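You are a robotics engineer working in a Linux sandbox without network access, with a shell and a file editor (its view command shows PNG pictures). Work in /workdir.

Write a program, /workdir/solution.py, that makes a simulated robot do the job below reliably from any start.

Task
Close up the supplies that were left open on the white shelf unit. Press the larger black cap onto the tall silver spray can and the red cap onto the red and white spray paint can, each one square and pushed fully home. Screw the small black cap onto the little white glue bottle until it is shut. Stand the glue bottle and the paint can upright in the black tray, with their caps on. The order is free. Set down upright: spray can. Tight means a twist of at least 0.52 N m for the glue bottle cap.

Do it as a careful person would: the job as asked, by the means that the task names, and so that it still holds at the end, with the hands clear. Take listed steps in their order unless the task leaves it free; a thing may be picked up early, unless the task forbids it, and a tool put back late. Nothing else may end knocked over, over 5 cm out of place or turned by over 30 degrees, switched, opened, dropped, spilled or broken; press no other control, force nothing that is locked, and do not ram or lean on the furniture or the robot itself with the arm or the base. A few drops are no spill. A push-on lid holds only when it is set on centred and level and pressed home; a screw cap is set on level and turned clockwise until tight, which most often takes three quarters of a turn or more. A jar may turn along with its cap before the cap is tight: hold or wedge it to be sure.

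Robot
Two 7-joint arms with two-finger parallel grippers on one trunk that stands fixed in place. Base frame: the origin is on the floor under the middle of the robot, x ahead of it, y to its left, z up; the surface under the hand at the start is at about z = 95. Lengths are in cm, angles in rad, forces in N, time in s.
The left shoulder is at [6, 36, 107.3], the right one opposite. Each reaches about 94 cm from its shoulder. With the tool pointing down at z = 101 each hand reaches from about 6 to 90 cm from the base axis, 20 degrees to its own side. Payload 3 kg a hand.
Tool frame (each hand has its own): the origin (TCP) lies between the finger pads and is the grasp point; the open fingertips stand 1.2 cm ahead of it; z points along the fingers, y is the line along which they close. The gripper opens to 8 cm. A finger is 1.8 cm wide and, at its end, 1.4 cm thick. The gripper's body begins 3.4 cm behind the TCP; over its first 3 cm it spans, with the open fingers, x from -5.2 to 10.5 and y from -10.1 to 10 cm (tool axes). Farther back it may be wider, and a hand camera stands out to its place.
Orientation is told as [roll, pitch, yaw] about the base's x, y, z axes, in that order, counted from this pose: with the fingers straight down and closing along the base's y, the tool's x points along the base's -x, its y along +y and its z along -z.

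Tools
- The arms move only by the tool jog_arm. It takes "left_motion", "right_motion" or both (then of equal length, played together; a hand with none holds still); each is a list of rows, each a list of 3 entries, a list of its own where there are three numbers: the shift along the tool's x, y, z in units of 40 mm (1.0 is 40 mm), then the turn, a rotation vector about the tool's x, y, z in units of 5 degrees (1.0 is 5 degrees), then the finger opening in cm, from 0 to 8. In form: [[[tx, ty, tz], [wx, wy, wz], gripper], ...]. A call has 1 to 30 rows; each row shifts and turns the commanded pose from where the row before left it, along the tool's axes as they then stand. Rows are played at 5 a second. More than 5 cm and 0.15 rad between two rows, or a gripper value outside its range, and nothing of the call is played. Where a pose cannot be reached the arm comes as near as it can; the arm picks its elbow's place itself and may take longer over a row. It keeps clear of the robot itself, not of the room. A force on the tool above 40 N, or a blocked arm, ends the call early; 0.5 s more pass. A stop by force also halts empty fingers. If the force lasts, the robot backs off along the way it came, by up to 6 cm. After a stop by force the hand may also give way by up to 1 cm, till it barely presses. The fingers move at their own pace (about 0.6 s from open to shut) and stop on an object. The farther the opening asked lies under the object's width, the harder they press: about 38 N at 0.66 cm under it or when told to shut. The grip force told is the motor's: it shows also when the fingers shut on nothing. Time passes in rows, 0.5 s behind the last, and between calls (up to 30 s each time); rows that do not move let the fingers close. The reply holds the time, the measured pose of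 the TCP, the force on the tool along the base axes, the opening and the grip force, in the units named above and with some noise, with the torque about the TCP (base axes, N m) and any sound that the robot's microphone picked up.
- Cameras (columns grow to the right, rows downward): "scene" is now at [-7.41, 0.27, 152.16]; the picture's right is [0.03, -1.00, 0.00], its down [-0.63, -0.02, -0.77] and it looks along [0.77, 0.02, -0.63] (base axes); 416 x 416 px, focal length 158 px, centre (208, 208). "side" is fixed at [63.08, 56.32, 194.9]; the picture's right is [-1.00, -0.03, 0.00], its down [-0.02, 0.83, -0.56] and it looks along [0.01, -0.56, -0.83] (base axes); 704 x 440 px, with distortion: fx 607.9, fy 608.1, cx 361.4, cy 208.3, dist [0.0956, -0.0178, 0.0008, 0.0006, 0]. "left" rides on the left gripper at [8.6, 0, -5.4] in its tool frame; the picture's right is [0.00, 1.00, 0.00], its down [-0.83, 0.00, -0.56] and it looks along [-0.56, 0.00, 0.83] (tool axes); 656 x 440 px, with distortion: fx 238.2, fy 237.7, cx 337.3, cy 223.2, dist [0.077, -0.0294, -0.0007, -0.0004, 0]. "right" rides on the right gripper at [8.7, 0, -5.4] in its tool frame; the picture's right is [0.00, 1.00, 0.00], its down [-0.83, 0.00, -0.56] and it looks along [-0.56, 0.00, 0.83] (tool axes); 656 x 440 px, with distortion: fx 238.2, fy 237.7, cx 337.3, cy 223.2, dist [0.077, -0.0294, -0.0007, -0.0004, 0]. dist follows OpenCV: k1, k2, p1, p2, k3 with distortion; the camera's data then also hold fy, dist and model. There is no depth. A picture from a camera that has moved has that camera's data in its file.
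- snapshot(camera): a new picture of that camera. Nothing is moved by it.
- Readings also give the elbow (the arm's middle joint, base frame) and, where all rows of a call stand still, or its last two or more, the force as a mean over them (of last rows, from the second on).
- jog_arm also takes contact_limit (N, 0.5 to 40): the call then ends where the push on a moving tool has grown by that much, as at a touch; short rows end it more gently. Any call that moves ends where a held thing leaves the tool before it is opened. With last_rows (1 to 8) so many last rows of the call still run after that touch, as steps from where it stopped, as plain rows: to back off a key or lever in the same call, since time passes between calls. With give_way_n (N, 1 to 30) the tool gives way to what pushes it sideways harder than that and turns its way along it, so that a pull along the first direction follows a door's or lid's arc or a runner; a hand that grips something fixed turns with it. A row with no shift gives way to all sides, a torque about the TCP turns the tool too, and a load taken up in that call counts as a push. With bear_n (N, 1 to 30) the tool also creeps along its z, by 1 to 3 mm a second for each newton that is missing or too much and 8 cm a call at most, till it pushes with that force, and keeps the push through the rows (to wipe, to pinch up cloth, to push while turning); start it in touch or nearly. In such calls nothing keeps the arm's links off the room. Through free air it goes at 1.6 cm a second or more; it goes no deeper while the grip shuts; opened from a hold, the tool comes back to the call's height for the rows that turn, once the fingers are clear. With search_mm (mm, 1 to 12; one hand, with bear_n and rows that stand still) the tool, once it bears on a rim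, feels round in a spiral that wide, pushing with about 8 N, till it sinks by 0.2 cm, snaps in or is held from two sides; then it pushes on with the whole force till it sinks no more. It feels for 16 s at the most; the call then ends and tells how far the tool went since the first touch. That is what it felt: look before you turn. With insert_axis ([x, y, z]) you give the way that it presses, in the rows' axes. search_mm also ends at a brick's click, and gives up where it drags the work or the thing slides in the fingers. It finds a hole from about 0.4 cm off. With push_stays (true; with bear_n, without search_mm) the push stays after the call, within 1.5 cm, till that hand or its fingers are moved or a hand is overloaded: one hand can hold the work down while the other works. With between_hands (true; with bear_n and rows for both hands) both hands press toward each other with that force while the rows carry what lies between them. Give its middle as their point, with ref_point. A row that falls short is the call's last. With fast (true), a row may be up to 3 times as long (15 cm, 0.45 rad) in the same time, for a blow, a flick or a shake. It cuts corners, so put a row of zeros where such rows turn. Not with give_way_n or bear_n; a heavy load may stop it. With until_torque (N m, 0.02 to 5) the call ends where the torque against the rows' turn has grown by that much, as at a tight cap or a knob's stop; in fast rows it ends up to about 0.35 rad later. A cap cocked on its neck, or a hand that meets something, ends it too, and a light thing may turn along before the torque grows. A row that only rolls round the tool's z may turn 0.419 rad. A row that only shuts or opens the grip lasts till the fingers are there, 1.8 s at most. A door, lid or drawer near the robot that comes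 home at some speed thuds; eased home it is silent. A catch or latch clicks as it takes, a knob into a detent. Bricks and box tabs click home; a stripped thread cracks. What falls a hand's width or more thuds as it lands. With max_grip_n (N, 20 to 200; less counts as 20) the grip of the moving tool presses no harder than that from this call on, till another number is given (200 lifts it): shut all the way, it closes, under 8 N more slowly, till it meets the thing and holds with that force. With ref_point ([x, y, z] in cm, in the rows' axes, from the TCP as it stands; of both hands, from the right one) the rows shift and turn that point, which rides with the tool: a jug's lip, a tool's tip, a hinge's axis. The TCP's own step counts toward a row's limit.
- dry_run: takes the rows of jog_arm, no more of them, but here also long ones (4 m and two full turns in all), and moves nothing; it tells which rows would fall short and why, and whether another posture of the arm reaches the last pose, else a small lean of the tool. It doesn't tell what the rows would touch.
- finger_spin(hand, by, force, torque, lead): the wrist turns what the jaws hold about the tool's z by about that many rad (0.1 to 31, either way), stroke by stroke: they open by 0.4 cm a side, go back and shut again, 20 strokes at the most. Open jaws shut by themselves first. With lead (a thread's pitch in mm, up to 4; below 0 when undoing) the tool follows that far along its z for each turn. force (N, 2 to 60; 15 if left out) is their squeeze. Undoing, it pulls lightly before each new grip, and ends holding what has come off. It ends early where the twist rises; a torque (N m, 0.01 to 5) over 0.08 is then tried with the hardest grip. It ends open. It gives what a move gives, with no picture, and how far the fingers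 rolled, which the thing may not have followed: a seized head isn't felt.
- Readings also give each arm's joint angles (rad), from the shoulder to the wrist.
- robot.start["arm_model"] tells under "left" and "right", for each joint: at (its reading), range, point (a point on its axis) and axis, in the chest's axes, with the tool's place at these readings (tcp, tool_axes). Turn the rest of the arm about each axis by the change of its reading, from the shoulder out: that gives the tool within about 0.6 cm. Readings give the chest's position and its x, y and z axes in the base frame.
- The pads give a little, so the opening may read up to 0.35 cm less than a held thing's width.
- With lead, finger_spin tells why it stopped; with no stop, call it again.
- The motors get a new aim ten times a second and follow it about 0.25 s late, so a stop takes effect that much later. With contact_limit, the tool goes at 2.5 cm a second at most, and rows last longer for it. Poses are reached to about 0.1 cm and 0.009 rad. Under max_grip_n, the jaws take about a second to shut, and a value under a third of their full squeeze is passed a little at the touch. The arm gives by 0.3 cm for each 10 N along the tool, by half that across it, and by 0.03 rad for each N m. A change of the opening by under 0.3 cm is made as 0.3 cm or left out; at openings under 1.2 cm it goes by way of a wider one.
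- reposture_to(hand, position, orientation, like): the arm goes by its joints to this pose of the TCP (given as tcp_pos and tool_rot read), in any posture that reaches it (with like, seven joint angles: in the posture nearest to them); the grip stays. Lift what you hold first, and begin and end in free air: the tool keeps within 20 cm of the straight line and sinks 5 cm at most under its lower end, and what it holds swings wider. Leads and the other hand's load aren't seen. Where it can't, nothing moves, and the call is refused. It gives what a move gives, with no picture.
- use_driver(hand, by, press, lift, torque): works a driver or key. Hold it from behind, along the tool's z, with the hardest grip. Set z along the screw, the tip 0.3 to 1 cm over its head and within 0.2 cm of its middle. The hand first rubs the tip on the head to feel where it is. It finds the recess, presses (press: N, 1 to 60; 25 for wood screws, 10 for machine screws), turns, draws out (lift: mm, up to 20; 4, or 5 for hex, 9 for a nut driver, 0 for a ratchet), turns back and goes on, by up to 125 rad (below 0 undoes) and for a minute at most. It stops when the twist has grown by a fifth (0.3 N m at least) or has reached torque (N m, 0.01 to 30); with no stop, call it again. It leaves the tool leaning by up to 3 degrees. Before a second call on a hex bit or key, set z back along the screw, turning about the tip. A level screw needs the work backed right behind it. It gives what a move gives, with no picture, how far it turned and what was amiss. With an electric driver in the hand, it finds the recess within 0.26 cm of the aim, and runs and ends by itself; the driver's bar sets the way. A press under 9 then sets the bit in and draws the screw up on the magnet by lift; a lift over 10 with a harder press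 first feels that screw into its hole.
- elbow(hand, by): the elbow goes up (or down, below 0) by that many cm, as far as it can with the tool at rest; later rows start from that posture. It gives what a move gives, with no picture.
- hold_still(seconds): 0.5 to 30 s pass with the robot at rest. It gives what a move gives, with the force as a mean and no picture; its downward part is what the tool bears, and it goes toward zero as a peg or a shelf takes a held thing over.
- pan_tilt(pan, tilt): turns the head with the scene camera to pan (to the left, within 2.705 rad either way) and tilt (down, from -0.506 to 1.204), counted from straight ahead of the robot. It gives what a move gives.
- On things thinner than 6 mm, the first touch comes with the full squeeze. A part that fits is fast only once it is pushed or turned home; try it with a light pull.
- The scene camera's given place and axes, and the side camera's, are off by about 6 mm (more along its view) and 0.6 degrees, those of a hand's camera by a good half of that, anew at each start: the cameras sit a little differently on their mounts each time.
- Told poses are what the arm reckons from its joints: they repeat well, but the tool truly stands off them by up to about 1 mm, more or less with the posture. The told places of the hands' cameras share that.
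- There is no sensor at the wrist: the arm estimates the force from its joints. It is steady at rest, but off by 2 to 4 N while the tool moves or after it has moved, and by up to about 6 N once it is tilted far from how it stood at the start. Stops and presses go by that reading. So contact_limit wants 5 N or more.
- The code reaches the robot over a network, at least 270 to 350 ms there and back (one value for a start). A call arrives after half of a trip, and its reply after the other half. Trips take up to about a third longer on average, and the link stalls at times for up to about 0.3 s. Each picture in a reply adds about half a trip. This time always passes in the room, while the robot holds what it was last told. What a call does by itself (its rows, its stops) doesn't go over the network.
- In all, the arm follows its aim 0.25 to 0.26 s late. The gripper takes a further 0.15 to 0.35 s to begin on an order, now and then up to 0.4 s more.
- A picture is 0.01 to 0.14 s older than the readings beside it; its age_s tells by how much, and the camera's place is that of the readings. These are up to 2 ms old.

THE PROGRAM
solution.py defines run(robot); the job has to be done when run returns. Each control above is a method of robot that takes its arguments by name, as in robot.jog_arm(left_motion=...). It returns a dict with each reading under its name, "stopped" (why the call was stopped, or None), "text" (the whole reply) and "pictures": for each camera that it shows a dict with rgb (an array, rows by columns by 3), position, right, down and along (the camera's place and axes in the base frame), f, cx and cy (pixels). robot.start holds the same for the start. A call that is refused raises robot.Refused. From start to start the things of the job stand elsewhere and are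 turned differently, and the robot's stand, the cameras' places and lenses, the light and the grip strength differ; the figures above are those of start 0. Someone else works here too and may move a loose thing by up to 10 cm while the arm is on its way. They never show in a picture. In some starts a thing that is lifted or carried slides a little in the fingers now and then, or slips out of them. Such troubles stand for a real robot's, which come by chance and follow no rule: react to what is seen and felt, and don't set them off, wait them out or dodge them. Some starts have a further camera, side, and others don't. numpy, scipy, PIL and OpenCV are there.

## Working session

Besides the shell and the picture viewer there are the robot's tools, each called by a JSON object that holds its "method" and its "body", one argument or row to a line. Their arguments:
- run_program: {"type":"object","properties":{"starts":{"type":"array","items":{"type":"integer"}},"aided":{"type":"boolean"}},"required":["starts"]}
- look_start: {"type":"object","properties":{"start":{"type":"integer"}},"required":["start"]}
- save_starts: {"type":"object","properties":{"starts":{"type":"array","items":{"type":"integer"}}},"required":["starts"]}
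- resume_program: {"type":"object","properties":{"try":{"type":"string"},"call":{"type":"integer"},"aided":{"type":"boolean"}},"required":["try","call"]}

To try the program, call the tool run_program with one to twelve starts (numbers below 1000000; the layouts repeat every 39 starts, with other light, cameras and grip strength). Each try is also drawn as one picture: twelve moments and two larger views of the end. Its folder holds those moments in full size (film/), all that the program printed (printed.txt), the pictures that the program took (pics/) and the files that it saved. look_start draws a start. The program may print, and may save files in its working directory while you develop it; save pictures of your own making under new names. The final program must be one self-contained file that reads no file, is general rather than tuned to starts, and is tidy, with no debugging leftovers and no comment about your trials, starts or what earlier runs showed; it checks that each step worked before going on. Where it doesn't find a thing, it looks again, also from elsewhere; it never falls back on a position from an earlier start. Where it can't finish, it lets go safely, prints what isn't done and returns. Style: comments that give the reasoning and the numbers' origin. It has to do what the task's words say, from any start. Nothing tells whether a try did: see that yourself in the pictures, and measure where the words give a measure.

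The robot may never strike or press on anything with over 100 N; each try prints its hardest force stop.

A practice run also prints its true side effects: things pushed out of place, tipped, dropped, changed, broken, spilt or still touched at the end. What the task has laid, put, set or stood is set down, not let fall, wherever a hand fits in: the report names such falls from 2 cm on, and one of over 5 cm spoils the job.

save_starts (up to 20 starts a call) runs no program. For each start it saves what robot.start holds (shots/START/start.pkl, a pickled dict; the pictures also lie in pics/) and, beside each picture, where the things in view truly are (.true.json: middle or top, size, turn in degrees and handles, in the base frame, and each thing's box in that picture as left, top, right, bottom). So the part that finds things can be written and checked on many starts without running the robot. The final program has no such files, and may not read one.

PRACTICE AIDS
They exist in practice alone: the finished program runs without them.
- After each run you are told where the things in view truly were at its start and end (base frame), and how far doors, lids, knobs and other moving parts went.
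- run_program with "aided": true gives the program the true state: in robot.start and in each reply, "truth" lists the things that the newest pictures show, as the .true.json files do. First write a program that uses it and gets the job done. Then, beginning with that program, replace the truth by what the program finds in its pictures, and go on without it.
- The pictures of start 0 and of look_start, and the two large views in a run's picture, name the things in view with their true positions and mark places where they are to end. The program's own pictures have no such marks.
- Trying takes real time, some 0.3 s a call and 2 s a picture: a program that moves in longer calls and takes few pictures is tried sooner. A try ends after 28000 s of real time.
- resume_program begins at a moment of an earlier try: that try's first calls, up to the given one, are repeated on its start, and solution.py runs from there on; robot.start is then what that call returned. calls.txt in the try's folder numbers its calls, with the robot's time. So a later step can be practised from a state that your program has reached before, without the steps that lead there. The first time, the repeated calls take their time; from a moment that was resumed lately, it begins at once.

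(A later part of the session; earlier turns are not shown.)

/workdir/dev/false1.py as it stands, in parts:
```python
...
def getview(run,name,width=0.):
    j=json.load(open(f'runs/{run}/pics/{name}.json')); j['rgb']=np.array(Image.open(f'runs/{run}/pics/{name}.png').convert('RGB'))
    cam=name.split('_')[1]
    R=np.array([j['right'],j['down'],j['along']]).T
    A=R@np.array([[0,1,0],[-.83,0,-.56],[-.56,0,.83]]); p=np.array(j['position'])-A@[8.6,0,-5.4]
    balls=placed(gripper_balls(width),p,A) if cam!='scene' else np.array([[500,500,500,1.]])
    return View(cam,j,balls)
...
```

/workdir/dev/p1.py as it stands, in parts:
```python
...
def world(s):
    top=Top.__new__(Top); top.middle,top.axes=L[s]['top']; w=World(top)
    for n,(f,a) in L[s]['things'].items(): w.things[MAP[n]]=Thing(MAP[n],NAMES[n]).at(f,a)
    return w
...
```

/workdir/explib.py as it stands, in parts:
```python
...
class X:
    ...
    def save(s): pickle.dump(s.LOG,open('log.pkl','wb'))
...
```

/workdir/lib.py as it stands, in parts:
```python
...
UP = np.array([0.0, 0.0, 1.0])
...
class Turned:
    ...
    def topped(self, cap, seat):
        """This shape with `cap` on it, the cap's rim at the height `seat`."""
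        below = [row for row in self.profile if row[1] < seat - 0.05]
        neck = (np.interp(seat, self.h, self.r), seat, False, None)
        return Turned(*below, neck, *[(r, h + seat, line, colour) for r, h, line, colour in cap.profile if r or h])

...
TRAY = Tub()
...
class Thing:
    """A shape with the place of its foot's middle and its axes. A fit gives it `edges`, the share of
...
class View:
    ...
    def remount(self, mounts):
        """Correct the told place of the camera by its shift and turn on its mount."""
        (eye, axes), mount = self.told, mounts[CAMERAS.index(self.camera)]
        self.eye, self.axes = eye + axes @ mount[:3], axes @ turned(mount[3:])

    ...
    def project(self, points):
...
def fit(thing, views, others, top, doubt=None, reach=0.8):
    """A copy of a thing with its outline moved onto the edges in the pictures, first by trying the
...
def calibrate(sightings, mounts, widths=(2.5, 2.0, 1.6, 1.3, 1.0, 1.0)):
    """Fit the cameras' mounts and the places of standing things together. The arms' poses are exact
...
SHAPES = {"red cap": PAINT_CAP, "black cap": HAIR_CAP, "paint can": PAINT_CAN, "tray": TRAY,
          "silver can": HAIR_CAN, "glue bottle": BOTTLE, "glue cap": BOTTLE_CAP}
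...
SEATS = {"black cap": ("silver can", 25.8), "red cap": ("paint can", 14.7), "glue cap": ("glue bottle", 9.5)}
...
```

View /workdir/v/last.png

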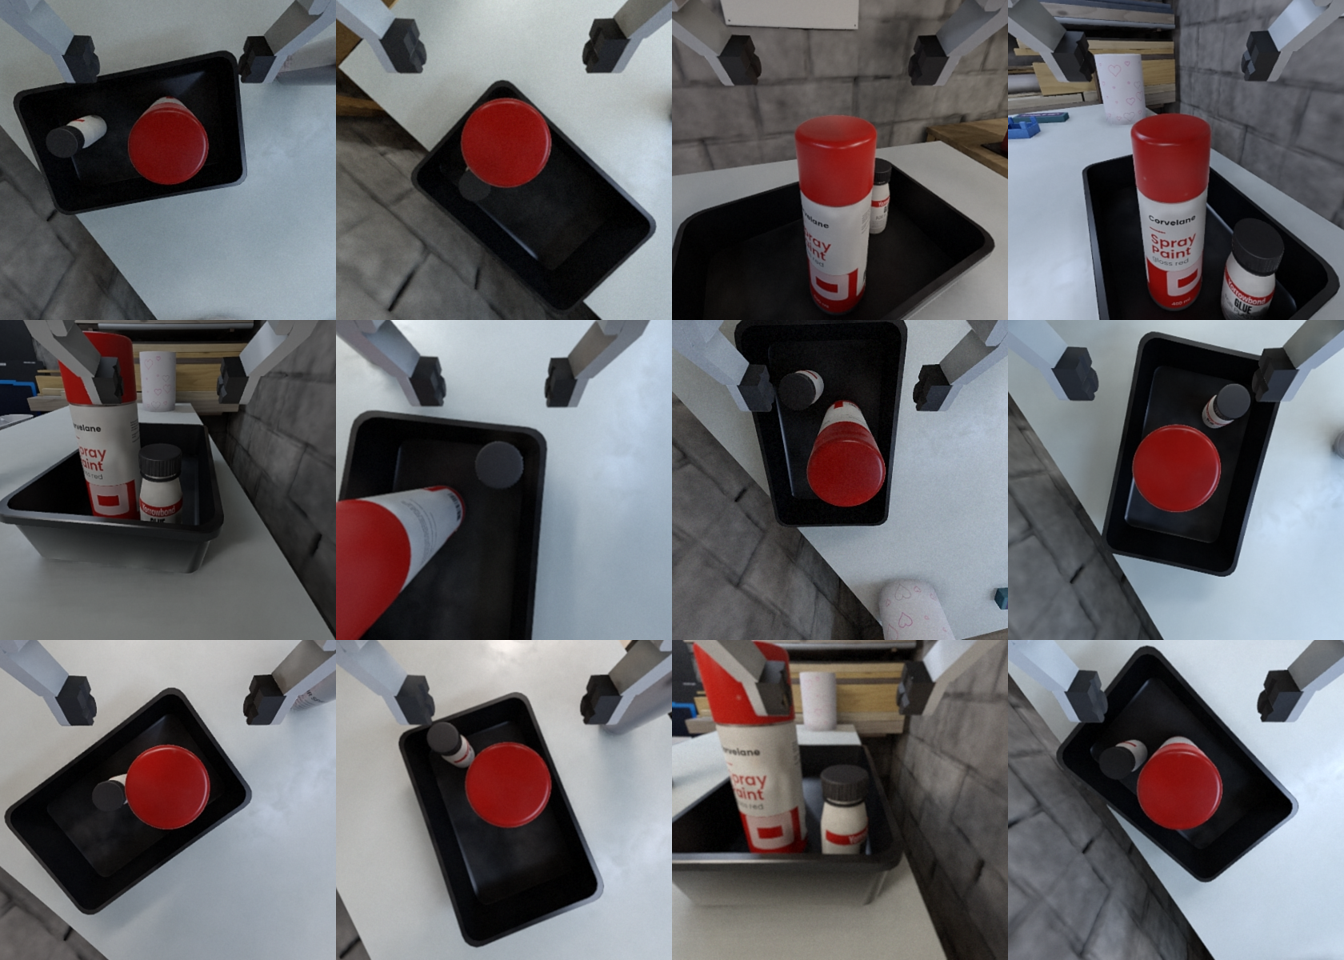

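View /workdir/v/seat.png

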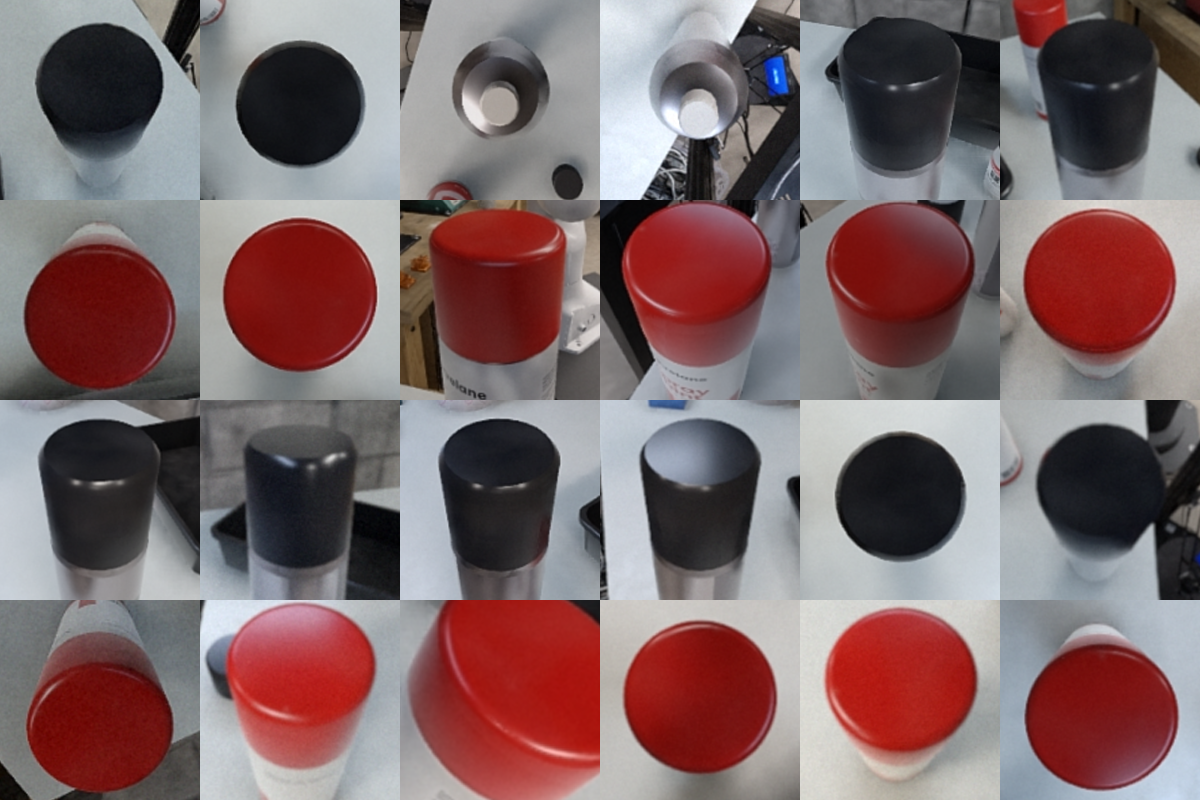

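View /workdir/runs/030_start236/film.png

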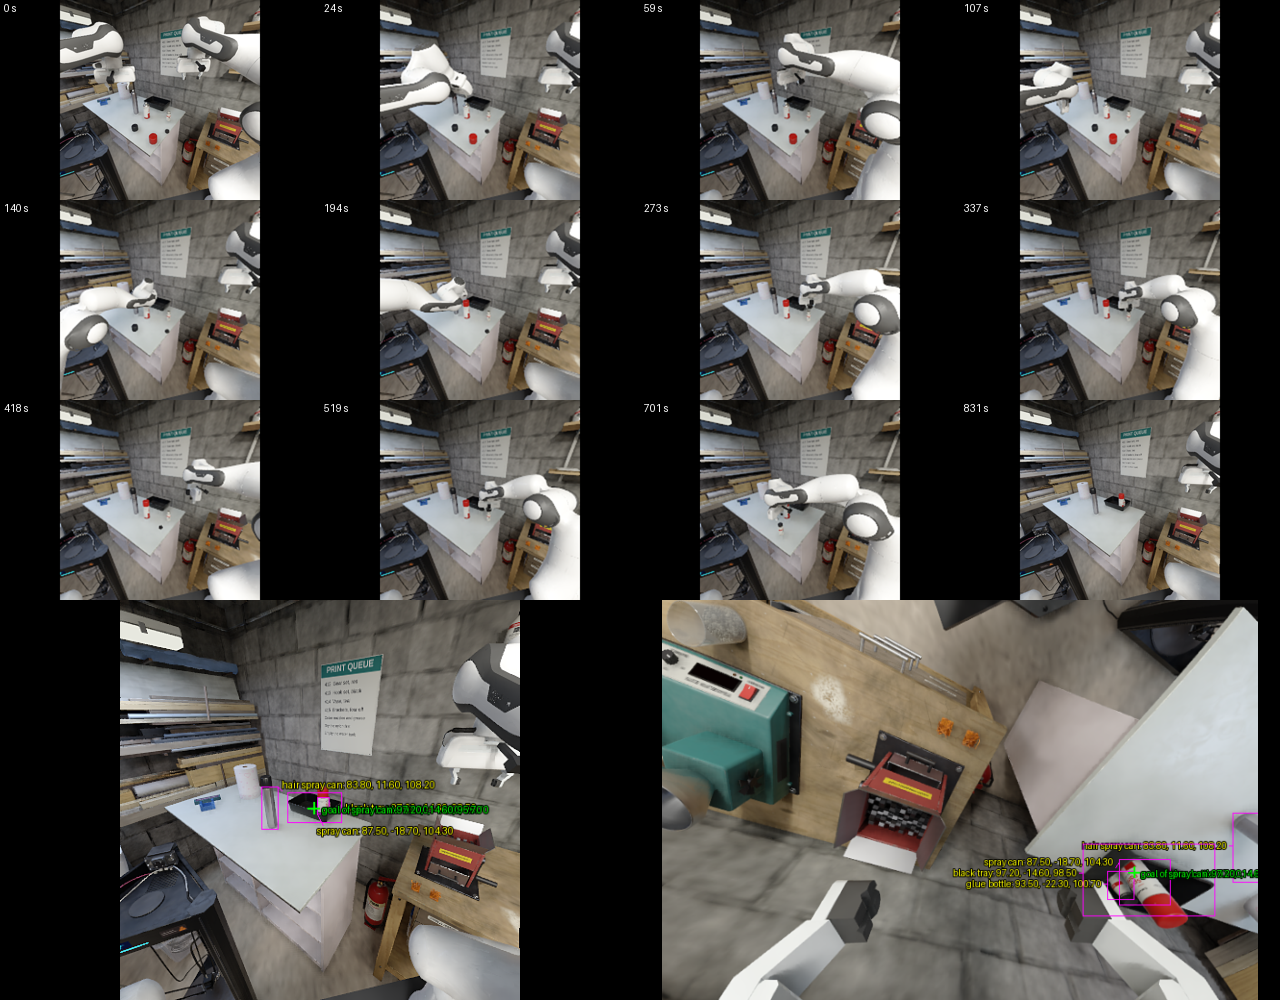

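```bash
cd /workdir && ls runs/030_start236 && for d in runs/030_*; do echo "== $d $(wc -l < $d/calls.txt)"; grep -n -i -E "slip|left the|leaves|thud|lost|fell|crack" $d/calls.txt | cut -c1-220 | head -8; done; head -5 runs/030_start236/calls.txt | cut -c1-300; ls dev
```

```text
calls.txt
film
film.png
pics
printed.txt
solution.py
== runs/030_start235 224
== runs/030_start236 377
== runs/030_start237 216
== runs/030_start238 233
== runs/030_start239 222
== runs/030_start240 216
== runs/030_start241 241
== runs/030_start242 213
== runs/030_start243 230
== runs/030_start244 199
== runs/030_start245 244
== runs/030_start246 226
1 3.2 s reposture_to
2 5.6 s reposture_to
3 6.0 s snapshot
4 9.5 s reposture_to
5 12.0 s reposture_to
bar1.py
bar2.py
c1.py
cal0.py
cal_start0.npy
cf.py
cl.py
close
cloud.py
data.py
drop1.py
false1.py
faults.py
g1.py
g10.py
g2.py
g3.py
g4.py
g5.py
g6.py
g7.py
g8.py
g9.py
h1.py
h2.py
last.py
layouts.pkl
layouts.py
look1.py
look2.py
others.py
p1.py
p2.py
p3.py
p3sum.py
p4.py
par.sh
plotlay.py
prof.py
prof2.py
rect.py
rep.py
rl.py
seat.py
show.py
sub.py
sum.py
sweep1.py
t1.py
t2.py
t22.py
t3.py
t4.py
t5.py
t6.py
t7.py
t8.py
t9.py
tab0.py
tab1.py
tab2.py
tables.json
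tw.py
tw2.py
```

```bash
cd /workdir && for s in 237 238; do echo == $s; sed -n 78,125p runs/030_start$s/calls.txt | tr '\n' ';'; echo; ls runs/030_start$s/pics/*.png | xargs -n1 basename | tr '\n' ' '; echo; done; echo == 236; awk '{printf "%s:%s:%s ", $1,$2,$4}' runs/030_start236/calls.txt | sed 's/reposture_to/rp/g; s/jog_arm/j/g; s/snapshot/S/g'; echo; ls runs/030_start236/pics/*.png | xargs -n1 basename | tr '\n' ' '; echo; cat dev/rep.py | head -60
```

```text
== 237
78 206.4 s jog_arm;79 208.2 s jog_arm;80 210.4 s jog_arm;81 210.7 s snapshot;82 224.3 s reposture_to;83 226.1 s jog_arm;84 235.7 s reposture_to;85 239.0 s reposture_to;86 239.3 s snapshot;87 243.4 s jog_arm;88 245.4 s jog_arm;89 247.2 s jog_arm;90 251.2 s reposture_to;91 251.5 s snapshot;92 254.6 s jog_arm;93 255.6 s jog_arm;94 256.7 s jog_arm;95 258.7 s jog_arm;96 260.1 s jog_arm;97 265.3 s jog_arm;98 267.7 s jog_arm;99 268.0 s snapshot;100 300.2 s reposture_to;101 303.5 s reposture_to;102 305.3 s jog_arm;103 314.3 s reposture_to;104 316.5 s jog_arm;105 317.5 s jog_arm;106 318.6 s jog_arm;107 320.9 s jog_arm;108 322.7 s jog_arm;109 324.1 s jog_arm;110 325.5 s jog_arm;111 326.9 s jog_arm;112 328.7 s jog_arm;113 330.2 s jog_arm;114 331.6 s jog_arm;115 333.0 s jog_arm;116 334.4 s jog_arm;117 335.8 s jog_arm;118 337.2 s jog_arm;119 338.6 s jog_arm;120 340.0 s jog_arm;121 341.4 s jog_arm;122 342.9 s jog_arm;123 344.3 s jog_arm;124 345.7 s jog_arm;125 347.1 s jog_arm;
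000_left.png 000_right.png 000_scene.png 000_side.png 004_left.png 010_left.png 015_left.png 018_left.png 022_right.png 025_right.png 027_right.png 034_right.png 037_scene.png 043_left.png 051_left.png 072_left.png 078_left.png 085_left.png 103_left.png 110_right.png 115_right.png 124_right.png 185_right.png 200_right.png 205_right.png 211_right.png 224_right.png 231_left.png 238_left.png 251_left.png 
== 238
78 218.0 s jog_arm;79 219.4 s jog_arm;80 220.8 s jog_arm;81 222.2 s jog_arm;82 223.6 s jog_arm;83 225.3 s jog_arm;84 226.4 s jog_arm;85 227.4 s jog_arm;86 229.0 s jog_arm;87 230.4 s jog_arm;88 231.8 s jog_arm;89 233.2 s jog_arm;90 234.6 s jog_arm;91 236.0 s jog_arm;92 237.4 s jog_arm;93 239.1 s jog_arm;94 240.6 s jog_arm;95 242.1 s jog_arm;96 243.4 s jog_arm;97 244.8 s jog_arm;98 246.2 s jog_arm;99 247.7 s jog_arm;100 249.1 s jog_arm;101 250.5 s jog_arm;102 252.2 s jog_arm;103 253.8 s jog_arm;104 255.2 s jog_arm;105 256.6 s jog_arm;106 257.9 s jog_arm;107 259.4 s jog_arm;108 260.8 s jog_arm;109 262.2 s jog_arm;110 263.6 s jog_arm;111 265.0 s jog_arm;112 266.2 s jog_arm;113 268.0 s jog_arm;114 270.2 s jog_arm;115 270.5 s snapshot;116 288.8 s reposture_to;117 290.6 s jog_arm;118 301.9 s reposture_to;119 304.8 s reposture_to;120 305.1 s snapshot;121 309.3 s jog_arm;122 311.1 s jog_arm;123 312.9 s jog_arm;124 321.2 s reposture_to;125 321.6 s snapshot;
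000_left.png 000_right.png 000_scene.png 000_side.png 004_left.png 010_left.png 015_left.png 018_left.png 022_right.png 025_right.png 027_right.png 034_right.png 037_scene.png 043_right.png 057_right.png 078_right.png 087_left.png 093_left.png 141_left.png 148_right.png 154_right.png 167_right.png 231_right.png 244_right.png 249_right.png 255_right.png 269_right.png 
== 236
1:3.2:rp 2:5.6:rp 3:6.0:S 4:9.5:rp 5:12.0:rp 6:14.6:rp 7:17.1:rp 8:17.5:S 9:22.0:rp 10:24.2:rp 11:24.6:S 12:29.7:rp 13:30.1:S 14:34.3:rp 15:38.6:rp 16:39.0:S 17:44.3:rp 18:44.7:S 19:48.0:rp 20:48.6:S 21:53.8:rp 22:56.4:rp 23:58.9:rp 24:61.4:rp 25:61.7:S 26:66.8:rp 27:67.2:S 28:98.9:j 29:107.0:rp 30:109.0:rp 31:109.4:S 32:114.5:j 33:117.2:j 34:119.0:j 35:124.5:rp 36:124.9:S 37:127.7:j 38:129.8:j 39:130.9:j 40:132.0:j 41:133.7:j 42:135.2:j 43:136.7:j 44:138.2:j 45:139.8:j 46:141.3:j 47:142.9:j 48:144.4:j 49:145.9:j 50:147.4:j 51:148.9:j 52:150.0:j 53:152.2:j 54:154.5:j 55:154.9:S 56:168.8:j 57:175.0:rp 58:176.6:rp 59:177.1:S 60:181.3:j 61:183.6:j 62:186.1:j 63:193.6:rp 64:195.9:rp 65:196.3:S 66:199.7:j 67:201.5:j 68:202.6:j 69:204.3:j 70:205.7:j 71:207.3:j 72:208.7:j 73:210.3:j 74:211.8:j 75:213.3:j 76:214.7:j 77:216.3:j 78:217.7:j 79:219.2:j 80:220.7:j 81:221.8:j 82:224.2:j 83:226.6:j 84:227.0:S 85:241.5:rp 86:244.3:rp 87:246.3:j 88:258.2:rp 89:261.3:rp 90:261.7:S 91:266.0:j 92:267.9:j 93:269.8:j 94:272.8:rp 95:273.2:S 96:275.8:j 97:276.9:j 98:278.1:j 99:279.2:j 100:281.5:j 101:282.8:j 102:284.2:j 103:285.3:j 104:286.5:j 105:288.2:j 106:289.2:j 107:290.4:j 108:291.5:j 109:293.2:j 110:294.4:j 111:295.5:j 112:297.2:j 113:298.4:j 114:299.5:j 115:300.6:j 116:301.8:j 117:303.6:j 118:304.8:j 119:305.9:j 120:306.9:j 121:308.1:j 122:309.8:j 123:310.9:j 124:312.1:j 125:313.3:j 126:314.8:j 127:315.9:j 128:317.0:j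 129:318.1:j 130:319.8:j 131:320.9:j 132:322.0:j 133:323.5:j 134:324.7:j 135:325.8:j 136:327.6:j 137:328.7:j 138:329.8:j 139:330.9:j 140:331.9:j 141:333.5:j 142:334.5:j 143:335.6:j 144:336.8:j 145:337.9:j 146:339.4:j 147:340.5:j 148:341.6:j 149:343.3:j 150:344.4:j 151:345.5:j 152:346.6:j 153:348.1:j 154:349.2:j 155:350.3:j 156:351.4:j 157:352.4:j 158:354.0:j 159:355.1:j 160:356.2:j 161:357.3:j 162:358.4:j 163:360.1:j 164:361.2:j 165:362.4:j 166:363.5:j 167:364.6:j 168:366.2:j 169:367.5:j 170:368.6:j 171:369.7:j 172:370.8:j 173:372.5:j 174:373.6:j 175:374.8:j 176:376.5:j 177:377.6:j 178:378.7:j 179:382.0:rp 180:383.8:rp 181:384.2:S 182:386.2:j 183:387.2:j 184:388.9:j 185:390.5:j 186:392.0:j 187:393.5:j 188:395.0:j 189:396.5:j 190:398.0:j 191:399.1:j 192:401.0:j 193:403.3:j 194:403.7:S 195:417.8:rp 196:420.6:rp 197:422.6:j 198:428.6:rp 199:430.8:rp 200:431.2:S 201:433.5:j 202:436.6:j 203:439.1:j 204:440.4:j 205:442.4:j 206:455.3:rp 207:458.1:rp 208:459.6:j 209:467.9:rp 210:470.7:rp 211:471.2:S 212:475.5:j 213:477.4:j 214:479.3:j 215:482.4:rp 216:482.8:S 217:485.4:j 218:487.3:j 219:488.4:j 220:490.5:j 221:491.8:j 222:492.9:j 223:494.1:j 224:495.8:j 225:496.9:j 226:498.1:j 227:499.2:j 228:500.3:j 229:502.0:j 230:503.1:j 231:504.3:j 232:505.5:j 233:506.6:j 234:508.3:j 235:509.4:j 236:510.5:j 237:511.7:j 238:512.8:j 239:514.5:j 240:515.7:j 241:516.8:j 242:517.9:j 243:519.0:j 244:520.5:j 245:521.6:j 246:522.7:j 247:523.8:j 248:524.9:j 249:526.4:j 250:527.9:j 251:533.3:j 252:535.8:j 253:536.2:S 254:568.6:rp 255:569.9:rp 256:571.2:rp 257:572.6:rp 258:573.8:rp 259:575.8:rp 260:578.4:j 261:586.3:rp 262:588.9:rp 263:591.2:j 264:592.3:j 265:593.4:j 266:595.3:j 267:597.2:j 268:598.7:j 269:600.2:j 270:601.8:j 271:603.9:j 272:605.4:j 273:606.9:j 274:608.4:j 275:609.9:j 276:611.4:j 277:612.9:j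 278:614.5:j 279:616.1:j 280:617.6:j 281:619.1:j 282:620.7:j 283:622.2:j 284:623.7:j 285:625.2:j 286:626.7:j 287:628.2:j 288:629.7:j 289:631.2:j 290:632.7:j 291:634.2:j 292:636.2:j 293:641.3:j 294:642.8:j 295:644.3:j 296:645.9:j 297:647.8:j 298:649.2:j 299:650.8:j 300:652.3:j 301:653.9:j 302:655.4:j 303:656.9:j 304:658.5:j 305:660.0:j 306:661.6:j 307:663.1:j 308:664.6:j 309:666.4:j 310:668.7:j 311:676.5:rp 312:679.0:rp 313:680.8:rp 314:681.1:S 315:683.0:j 316:684.1:j 317:685.2:j 318:686.9:j 319:688.4:j 320:689.9:j 321:691.4:j 322:692.9:j 323:694.4:j 324:696.0:j 325:697.1:j 326:698.9:j 327:701.3:j 328:701.7:S 329:715.1:j 330:720.0:rp 331:720.4:S 332:724.7:j 333:727.1:j 334:729.0:j 335:736.9:rp 336:738.4:rp 337:740.8:rp 338:741.2:S 339:745.4:j 340:746.4:j 341:747.5:j 342:749.2:j 343:750.6:j 344:752.1:j 345:753.6:j 346:755.1:j 347:756.6:j 348:757.7:j 349:759.6:j 350:761.9:j 351:762.4:S 352:774.3:j 353:777.2:rp 354:778.8:rp 355:779.1:S 356:783.4:j 357:785.5:j 358:787.5:j 359:792.8:rp 360:795.1:rp 361:795.5:S 362:800.4:j 363:801.5:j 364:802.6:j 365:804.3:j 366:805.8:j 367:807.2:j 368:808.8:j 369:810.3:j 370:811.9:j 371:813.4:j 372:814.6:j 373:817.5:j 374:819.8:j 375:820.2:S 376:827.7:rp 377:830.8:rp 
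000_left.png 000_right.png 000_scene.png 000_side.png 004_left.png 011_left.png 015_left.png 018_left.png 022_right.png 025_right.png 027_right.png 034_right.png 037_scene.png 043_left.png 050_left.png 072_left.png 077_left.png 085_left.png 106_left.png 114_right.png 120_right.png 212_right.png 226_right.png 233_left.png 246_right.png 251_right.png 290_right.png 355_right.png 370_right.png 373_right.png 381_right.png 394_right.png 399_right.png 405_right.png 420_right.png 
def rep(path, a, b):
    path='/workdir/'+path; s = open(path).read()
    assert s.count(a) == 1, (path, a, s.count(a))
    open(path, 'w').write(s.replace(a, b))
```

```bash
cd /workdir && grep -n "^def \|^class \|^    def " solution.py | sed -n 1,400p | cut -c1-130
```

```text
26:def unit(v):
30:def about_z(angle):
36:def about_y(angle):
42:def turned(rotation_vector):
46:def turn_of(matrix):
82:def tool_axes(heading, lean):
88:def links(hand, q):
103:def slack(q):
108:def postures(hand, tcp, axes, step=0.06):
134:def follow(hand, q, tcp, axes, steps=4):
153:def gripper_balls(opening):
158:def placed(balls, origin, axes):
164:def arm_balls(hand, arm):
176:def corner(a, b):
181:class Turned:
186:    def __init__(self, *profile, skirt=0.0):
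193:    def topped(self, cap, seat):
199:    def narrowed(self, share):
202:    def frame(self, foot, axes, eye):
212:    def outline(self, foot, axes, eye, pitch):
242:    def patches(self, foot, axes, eye):
254:    def distance(self, local):
259:    def hides(self, foot, axes, points, eye):
274:class Tub:
281:    def outline(self, foot, axes, eye, pitch):
293:    def patches(self, foot, axes, eye):
298:    def distance(self, local):
305:    def hides(self, foot, axes, points, eye):
333:def standoff(shape, axes):
339:class Thing:
344:    def __init__(self, name, shape, foot=(0, 0, 0), axes=np.eye(3)):
348:    def at(self, foot, axes=None):
351:    def on(self, spot, axes):
356:    def spot(self):
360:    def middle(self):
364:    def lies(self):
368:    def merit(self):
372:def within(thing, tray):
376:def overlap(first, second):
399:def ramp(value, zero, one):
403:def sample(image, pixels, border=0.0):
410:class View:
413:    def __init__(self, camera, picture, balls):
429:    def remount(self, mounts):
434:    def rays(self, pixels):
440:    def uncovered(self, balls):
452:    def project(self, points):
461:    def hidden(self, points, thing, others):
466:    def pixel_size(self, place):
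469:    def features(self, top):
491:class Top:
494:    def __init__(self, views):
520:    def local(self, points):
523:    def inset(self, points):
528:    def peril(self, points):
533:    def grid(self, pitch, inset):
537:    def spots(self, pitch, inset):
541:def colour_match(shape, foot, axes, view, top, hidden=None):
560:def rough_match(shape, feet, axes, views, top):
576:def candidates(shape, axes, views, top, pitch, near):
589:def freedom(shifts, turns=(), pivot=(0, 0, 0)):
595:def on_the_top(thing):
601:def edge_search(thing, view, others, reach):
624:def nearest_edges(offsets, strength, width):
634:def robust_step(rows, miss, trust, width, known, off):
644:def fit(thing, views, others, top, doubt=None, reach=0.8):
683:def calibrate(sightings, mounts, widths=(2.5, 2.0, 1.6, 1.3, 1.0, 1.0)):
714:def search(thing, views, others, top, tipped=False, near=None):
755:def load_balls(thing):
764:def tool_balls(opening, load=None):
768:def body_balls(hand, q, tool):
773:def strain(q):
780:class Room:
785:    def __init__(self, top, hand, things, other, veil, shunned):
789:    def gap(self, balls):
802:    def headroom(self, balls):
816:    def arm_gap(self, q, tool):
825:    def stations(self, spot, legs, extra=0.0, headings=HEADINGS):
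862:    def waypoints(self, start, goal):
884:    def route(self, start, goal, opening, load=None):
927:def grip(thing, lean):
940:def grip_height(load):
945:def grip_width(load):
950:def swivelled(thing, load, angle):
956:def wide(load):
961:def legs_at(load, rise, tilt=0.0):
995:def other(hand):
999:def easiest(hand, tcp, axes):
1006:def by_nearness(stations, q, leg):
1011:def body_grip(bottle):
1018:def in_the_tray(spot):
1022:def rise_from(spot):
1027:def stroke_leg(tcp, axes, tool):
1031:class World:
1034:    def __init__(self, top):
1044:    def room(self, hand, skip=(), balls=None, veil=0.0):
1051:    def stowed(self, name):
1055:    def crowding(self, feet, thing, among):
1060:    def tray_goals(self, thing, hand):
1077:    def free_goals(self, thing, hands=HANDS):
1091:    def resting(self, hand, load, goal):
1102:    def picking(self, hand, load, cost):
1112:    def standing(self, hand, load, goals):
1120:    def stowing(self, hand, load):
1123:    def anywhere(self, hand, load):
1127:    def capping(self, hand, load):
1143:    def meeting(self, hand, load):
1169:    def carry(self, name, delivery, leans=LEANS):
1190:    def moving(self, name, goals):
1198:    def imagine(self, thing, question):
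1205:    def righting(self, name):
1223:    def next_step(self):
1236:    def progress(self):
1244:    def plan(self):
1267:def pieces(hand, start, end):
1278:class Surprise(Exception):
1282:class Refusal(Surprise):
1286:class Touch(Surprise):
1290:class Body:
1293:    def __init__(self, robot):
1299:    def call(self, control, **arguments):
1310:    def reading(self, hand, name):
1313:    def pose(self, hand):
1317:    def posture(self, hand):
1320:    def width(self, hand):
1323:    def view(self, camera, reply=None):
1331:    def jog(self, hand, shift=(0, 0, 0), turn=(0, 0, 0), pace=1.2, rest=0, **options):
1342:    def glide(self, hand, tcp, axes, tolerance=0.4, **options):
1352:    def swing(self, hand, q, halvings=2):
1366:    def fingers(self, hand, opening, squeeze=200):
1387:class Job:
1388:    def __init__(self, robot):
1398:    def travel(self, hand, goal, veil=0.0):
1413:    def park(self, hand, veil=0.0):
1416:    def rise(self, hand, height):
1422:    def visit(self, hand, stations, leg):
1429:    def excursion(self, hand):
1442:    def check_holds(self):
1449:    def held(self, hand):
1454:    def pose_for(self, hand, load, foot, axis=UP):
1462:    def view(self, camera):
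1467:    def around(self, name):
1470:    def vantages(self, hand, along):
1485:    def tour(self, along):
1494:    def detect(self, views, least, tipped=False):
1502:    def survey(self):
1517:    def find_missing(self):
1529:    def confirm(self, name, view):
1549:    def gauge(self, hand, view):
1559:    def seize(self, hand, load):
1565:    def release(self, hand, load):
1569:    def adopt(self, hand, thing):
1578:    def feel_top(self, hand, cap):
1598:    def take(self, carry):
1622:    def lower(self, hand, pose, past, enough):
1647:    def let_go(self, hand, push, thing):
1656:    def set_down(self, hand, stations):
1671:    def line_up(self, hand):
1685:    def press_cap(self, hand):
1706:    def find_neck(self, hand, tcp, axes):
1720:    def start_thread(self, hand):
1745:    def twist(self, hand):
1751:    def stroke(self, hand, wind_back, twists):
1778:    def tighten(self, hand):
1802:    def turn_over(self, hand):
1830:    def put_aside(self, hand):
1838:    def deliver(self, hand):
1856:    def undone(self):
1865:    def advance(self):
1883:    def proceed(self):
1893:    def work(self):
1900:    def withdraw(self):
1911:def run(robot):
```

```bash
cd /workdir && sed -n 1665,1919p solution.py
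```

```text
            push = self.lower(hand, self.pose_for(hand, load, goal.foot, goal.axes[:, 2]), 1.0, lambda push: push > 5)
            if push < 5:
                raise Surprise(f"nothing took the weight of the {load.name}")
        self.let_go(hand, push, goal if goal.lies else load.on(station.spot, np.eye(3)))
        return True

    def line_up(self, hand):
        """Measure the held cap and its can or bottle, and bring the one just over the other. Gives that
        can, or None if there is no way there or the cap does not sit right in the fingers."""
        body, world, cap = self.body, self.world, self.world.load[hand]
        if self.visit(hand, world.capping(hand, cap), 1) is None:
            return None
        view, (tcp, axes) = self.view(hand), body.pose(hand)
        can, found = self.confirm(SEATS[cap.name][0], view), self.gauge(hand, view)
        if found.edges < 0.7 * SEEN:        # the fingers and the dark floor take up much of its outline
            return None
        cap.foot[1] = (found.foot - tcp) @ axes[:, 1]
        body.glide(hand, *self.pose_for(hand, cap, can.foot + (can.shape.height + 1.2) * UP))
        return can

    def press_cap(self, hand):
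        """Press the held cap home, which it answers with a snap; False if it does not."""
        body, cap, can = self.body, self.world.load[hand], self.line_up(hand)
        if can is None:
            return False
        seat, snaps, above = SEATS[cap.name][1], body.snaps, body.pose(hand)
        with self.excursion(hand):
            # More than 0.25 cm off centre the cap slips past its bead without resistance.
            for dab in DABS[:7]:
                # Push fits take up to 25 N, and the arm stops itself at 40 N.
                push = self.lower(hand, self.pose_for(hand, cap, can.foot + seat * UP + 1.7 * dab), 0.5,
                                  lambda push: push > (20 if body.snaps > snaps else 30))
                if body.snaps > snaps or push > 30:
                    break
        if body.snaps == snaps:
            body.glide(hand, *above)
            return False
        self.world.off.remove(cap.name)
        self.let_go(hand, push, Thing(can.name, can.shape.topped(cap.shape, seat), can.foot))
        return True

    def find_neck(self, hand, tcp, axes):
        """Dab the glue cap about the pose in which it would bear on the rim, until it sinks over the
        neck. A cap that has slid meets the rim higher up, which the first dab tells."""
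        body, level, hover = self.body, tcp[2], 1.0
        for dab in DABS:
            body.glide(hand, np.array([*(tcp + dab)[:2], level + hover]), axes, 0.05, pace=0.6)
            body.jog(hand, -(hover + 0.45) * UP, pace=0.25)
            height = body.pose(hand)[0][2]
            if height < level - 0.25:
                return True
            body.jog(hand, (hover + 0.4) * UP)
            level, hover = height if hover > 0.5 else level, 0.3
        return False

    def start_thread(self, hand):
        """Set the glue cap on the neck, turn it into the thread and lift the bottle by it."""
        body, world = self.body, self.world
        cap, bottle = world.load[hand], self.line_up(hand)
        if bottle is None:
            return False
        above = body.pose(hand)
        with self.excursion(hand):
            if not self.find_neck(hand, *self.pose_for(hand, cap, bottle.foot + BOTTLE.height * UP)):
                body.glide(hand, *above)
                return False
            body.jog(hand, rest=3, bear_n=12)
            body.jog(hand, turn=STROKE * UP, rest=2, bear_n=12)
        self.adopt(hand, Thing(bottle.name, BOTTLE.topped(BOTTLE_CAP, SEATS[cap.name][1]), bottle.foot))
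        world.off.remove(cap.name)
        del world.things[bottle.name]
        body.jog(hand, 4.5 * UP, pace=0.6)
        self.check_holds()
        view = self.view(hand)
        if self.gauge(hand, view).merit < fit(bottle, [view], self.around(bottle.name), world.top).merit:
            world.load[hand], world.things[bottle.name] = cap, bottle
            world.off.add(cap.name)
            raise Surprise("the glue cap has not caught the thread")
        return True

    def twist(self, hand):
        """The torque against a clockwise turn of the cap, and the force across it. The hand that turns
        has twice the say of the one that holds, whose reading drifts as it is pushed about."""
        turning, holding = (self.body.reading(who, "torque")[2] for who in (hand, other(hand)))
        return np.r_[(2 * turning - holding) / 3, self.body.reading(hand, "mean force")[:2]]

    def stroke(self, hand, wind_back, twists):
        """One clockwise stroke on the cap of the bottle in the other hand, which adds to the list of
        twists felt. True if the turning has to end, as the cap is tight or the fingers are slipping."""
        body, idle = self.body, []
        body.fingers(hand, wide(self.world.load[hand]))
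        try:
            body.jog(hand, turn=-(STROKE + 0.1) * wind_back * UP)
            # The readings have offsets too, so they are first taken while turning with open jaws.
            for _ in range(3):
                body.jog(hand, turn=0.033 * UP, rest=2)
                idle.append(self.twist(hand))
        finally:
            body.fingers(hand, 0)
        for _ in range(round(STROKE / 0.1)):
            self.check_holds()
            body.jog(hand, turn=0.1 * UP, rest=2)
            twist, *across = self.twist(hand) - np.mean(idle, 0)
            twists.append(twist)
            if self.world.tight:        # this step was for good measure
                return True
            self.world.tight = twist > TIGHT + 2 * TWIST_NOISE or (np.array(twists) > TIGHT).sum() > 3
            # The twist rises by 0.2 N m a step. If it stalls, or the bottle is dragged aside, the
            # fingers are slipping, and in the end they would roll the bottle out from between them.
            if max(twists[:-10], default=0) > 5 * TWIST_NOISE or np.hypot(*across) > 9:
                return True
        return self.world.tight

    def tighten(self, hand):
        """Hold the bottle in the other hand and turn the cap until it is tight; False if it is not."""
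        body, world, helper = self.body, self.world, other(hand)
        self.park(helper)
        station = self.visit(hand, world.meeting(hand, world.load[hand]), 0)
        if station is None:
            return False
        hold = body_grip(world.load[hand])
        body.fingers(helper, wide(hold))
        if not self.travel(helper, station.helper.trails[0][-1]):
            raise Surprise("there is no free way to the bottle for the second hand")
        bottle, twists = self.held(hand), []
        with self.excursion(helper):
            body.glide(helper, *self.pose_for(helper, hold, bottle.foot + 3.5 * (bottle.axes[:, 2] - UP)), 0.05)
            self.seize(helper, hold)
            # The thread is about one turn long, and five strokes make one and a half.
            for count in range(5):
                if self.stroke(hand, count > 0, twists):
                    break
        print(f"The glue cap has taken a twist of {max(twists):.2f} N m.")
        self.release(helper, hold)
        self.park(helper)
        return world.tight

    def turn_over(self, hand):
        """Pass a cap that is held by its open end to the other hand, which sets it down. The hands meet
        head to head with crossed jaws, and along the cap's axis, as a soft cap is easily knocked askew."""
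        body, world, helper = self.body, self.world, other(hand)
        cap, quarter = world.load[hand], np.pi / 2 * np.sign(SHOULDER[hand][1])
        hold, spots = grip(cap, 0.0), world.top.spots(3.0, 8.0)
        # Both wrists are at ease 48 cm ahead. Upright jaws reach 10 cm down and still clear all things.
        foot = spots[cdist(spots, [[48, 0, TOP]]).argmin()] + (VEIL + 13) * UP
        frame = about_z(quarter) @ about_y(np.pi / 2)
        body.fingers(helper, wide(hold))
        for who, axes, local in ((hand, frame @ cap.axes.T, cap.foot), (helper, frame @ about_z(quarter), BACK * UP)):
            q = easiest(who, foot - axes @ local, axes)
            # Up here the elbow may be where it likes, as long as the hand has arrived.
            if q is None or not self.travel(who, q) and np.linalg.norm(body.pose(who)[0] + axes @ local - foot) > 2:
                return False
        held = self.held(hand)
        tcp, axes = self.pose_for(helper, hold, 2 * held.middle - held.foot, -held.axes[:, 2])
        with self.excursion(helper):
            body.glide(helper, tcp - 5 * axes[:, 2], axes, 0.1)
            body.glide(helper, tcp, axes, 0.05)
            self.seize(helper, hold)
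        world.load[hand], world.load[helper] = None, hold
        self.release(hand, hold)
        self.park(hand)
        return self.put_aside(helper)

    # ----- the whole -----

    def put_aside(self, hand):
        """Stand the load on a free place, or else lay it there; False if there is no way."""
        world = self.world
        goals = world.free_goals(self.held(hand), [hand])
        ways = (world.standing(hand, world.load[hand], [goal._replace(tilt=tilt) for goal in goals])
                for tilt in (0.0, np.pi / 2))
        return any(self.set_down(hand, stations) for stations in ways)

    def deliver(self, hand):
        """Do with the hand's load what is to be done with it, or else put it down for a new grip."""
        world, load = self.world, self.world.load[hand]
        if self.errand:
            done = self.set_down(hand, world.standing(hand, load, self.errand))
        elif load.name in world.inverted:
            done = self.turn_over(hand)
        elif load.name == "glue cap":
            done = self.start_thread(hand)
        elif load.name in SEATS:
            done = self.press_cap(hand)
        elif load.name == "glue bottle" and not world.tight:
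            done = self.tighten(hand)
        else:
            done = self.set_down(hand, world.stowing(hand, load))
        if not done and not all(self.put_aside(holder) for holder in HANDS if world.load[holder]):
            raise Surprise(f"there is no place for the {load.name}")

    def undone(self):
        world = self.world
        return ([f"the {name} was not found" for name in [*self.missing, *self.lost]]
                + [f"the {load.name} is still in a hand" for load in world.load.values() if load]
                + [f"the {name} lies on its side" for name, thing in world.things.items() if thing.lies]
                + [f"the {cap} is not on" for cap in SEATS if cap in world.off]
                + ["the glue cap is not tight"] * (not world.tight)
                + [f"the {name} does not stand in the tray" for name in STOWED if not world.stowed(name)])

    def advance(self):
        """Do the next thing that there is to do; False if there is none, or none that can be done."""
        self.check_holds()
        if self.missing:
            self.find_missing()
        # A cap is too low to be in the arms' way, so it need not hold up the other steps.
        self.lost.update({cap: self.missing.pop(cap) for cap in SEATS if cap in self.missing})
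        if self.missing or not self.undone():
            return False
        for hand in HANDS:
            if self.world.load[hand]:
                self.deliver(hand)
                return True
        carry, self.errand = self.world.plan()
        if carry:
            self.take(carry)
        return bool(carry)

    def proceed(self):
        for _ in range(PATIENCE):
            try:
                if not self.advance():
                    break
            except Surprise as surprise:
                print("Looking again:", surprise)
                # Fingers that have lost their load take a moment to shut, and the load to come to rest.
                self.body.call("hold_still", seconds=1.5)

    def work(self):
        self.survey()
        self.proceed()
        if self.lost:       # with the other things out of the way, it may show after all
            self.missing, self.lost = {**self.missing, **self.lost}, {}
            self.proceed()

    def withdraw(self):
        """Leave nothing in the hands, and take them out of the way."""
        for hand in HANDS:
            with contextlib.suppress(Surprise):
                if self.world.load[hand]:
                    self.put_aside(hand)
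        for hand in HANDS:
            with contextlib.suppress(Surprise):
                self.park(hand, VEIL * bool(self.missing))


def run(robot):
    job = Job(robot)
    try:
        job.work()
    except Surprise as surprise:
        print("Stopped:", surprise)
    job.withdraw()
    left = job.undone()
    print("Not done: " + "; ".join(left) if left else "Done.")
```

```bash
cd /workdir && python3 - <<'E'
from PIL import Image, ImageDraw
items=[('237','103_left'),('238','141_left'),('236','114_right'),('236','120_right'),('236','212_right'),('236','226_right'),('236','233_left'),('236','246_right'),('236','251_right'),('236','290_right'),('236','355_right'),('236','370_right')]
W,H=492,330
im=Image.new('RGB',(W*3,H*4))
for k,(s,n) in enumerate(items):
    p=Image.open(f'runs/030_start{s}/pics/{n}.png').convert('RGB').resize((W,H))
    ImageDraw.Draw(p).text((4,4),s+' '+n,fill=(255,255,0))
    im.paste(p,(k%3*W,k//3*H))
im.save('v/chk.png')
E
```

```text
(no output)
```

View /workdir/v/chk.png

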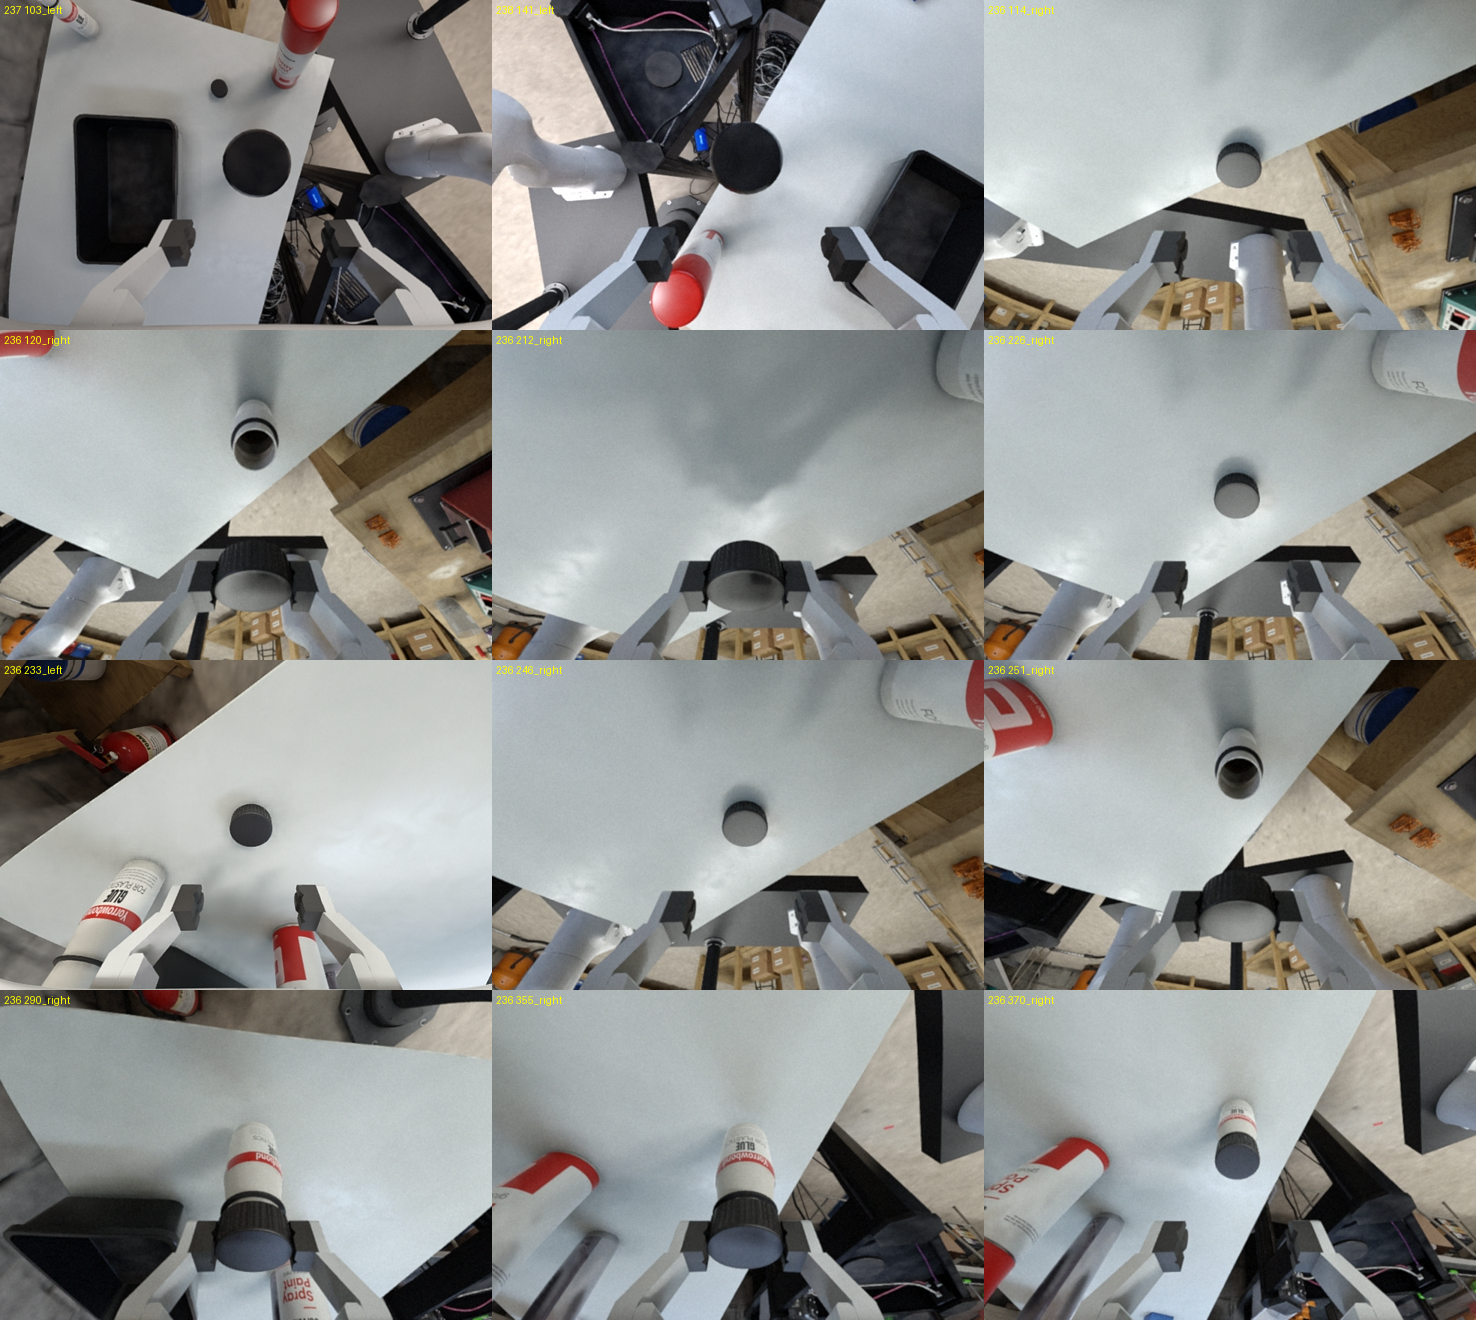

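```bash
cd /workdir/dev && cat > seat2.py <<'E'
from false1 import *
import os
os.chdir('/workdir')
crops=[]
for run,after in (('030_start237',103),('030_start238',141)):
    s=int(run.split('start')[1])%39; w=world(s); top=w.top
    names=sorted(os.path.basename(f)[:-4] for f in glob.glob(f'runs/{run}/pics/*.png') if 'side' not in f and 'scene' not in f)
    V=[getview(run,n,6.) for n in names]; sv=[v for v,n in zip(V,names) if 0<int(n[:3])<38][:8]
    T=list(w.things.values())
    M=calibrate([(v,t,[o for o in T if o is not t]) for v in sv for t in T if t.shape is not TRAY],np.zeros((3,6)))
    for v in V: v.remount(M)
    cap='black cap'; can,seat=SEATS[cap]; base=w.things[can]
    for v,n in zip(V,names):
        if int(n[:3])<after: continue
        c=v.project((base.foot+(seat+2)*UP)[None])[0]; d=np.linalg.norm(v.eye-(base.foot+seat*UP))
        if not (20<c[0]<636 and 20<c[1]<420) or d>50: continue
        f=fit(Thing(can,base.shape.topped(SHAPES[cap],seat),base.foot),[v],[],top)
        hs=np.arange(-1.5,1.51,.1)
        sc=[fit(Thing(can,base.shape.topped(SHAPES[cap],seat+h),f.foot),[v],[],top,reach=.3).edges for h in hs]
        print(run,n,f'd {d:.0f} seat{hs[int(np.argmax(sc))]:+.1f} e{max(sc):.2f}')
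E
cd /workdir && python3 dev/seat2.py; ls runs/030_start237/film; python3 - <<'E'
from PIL import Image
a=Image.open('/workdir/runs/030_start237/film.png'); print(a.size)
E
```

```text
030_start237 103_left d 18 seat-0.2 e0.47
030_start238 141_left d 18 seat+0.4 e0.54
030_start238 249_right d 32 seat-1.3 e0.47
00_0s.png
01_26s.png
02_46s.png
03_71s.png
04_117s.png
05_148s.png
06_183s.png
07_239s.png
08_317s.png
09_399s.png
10_473s.png
11_560s.png
(1280, 1000)
```

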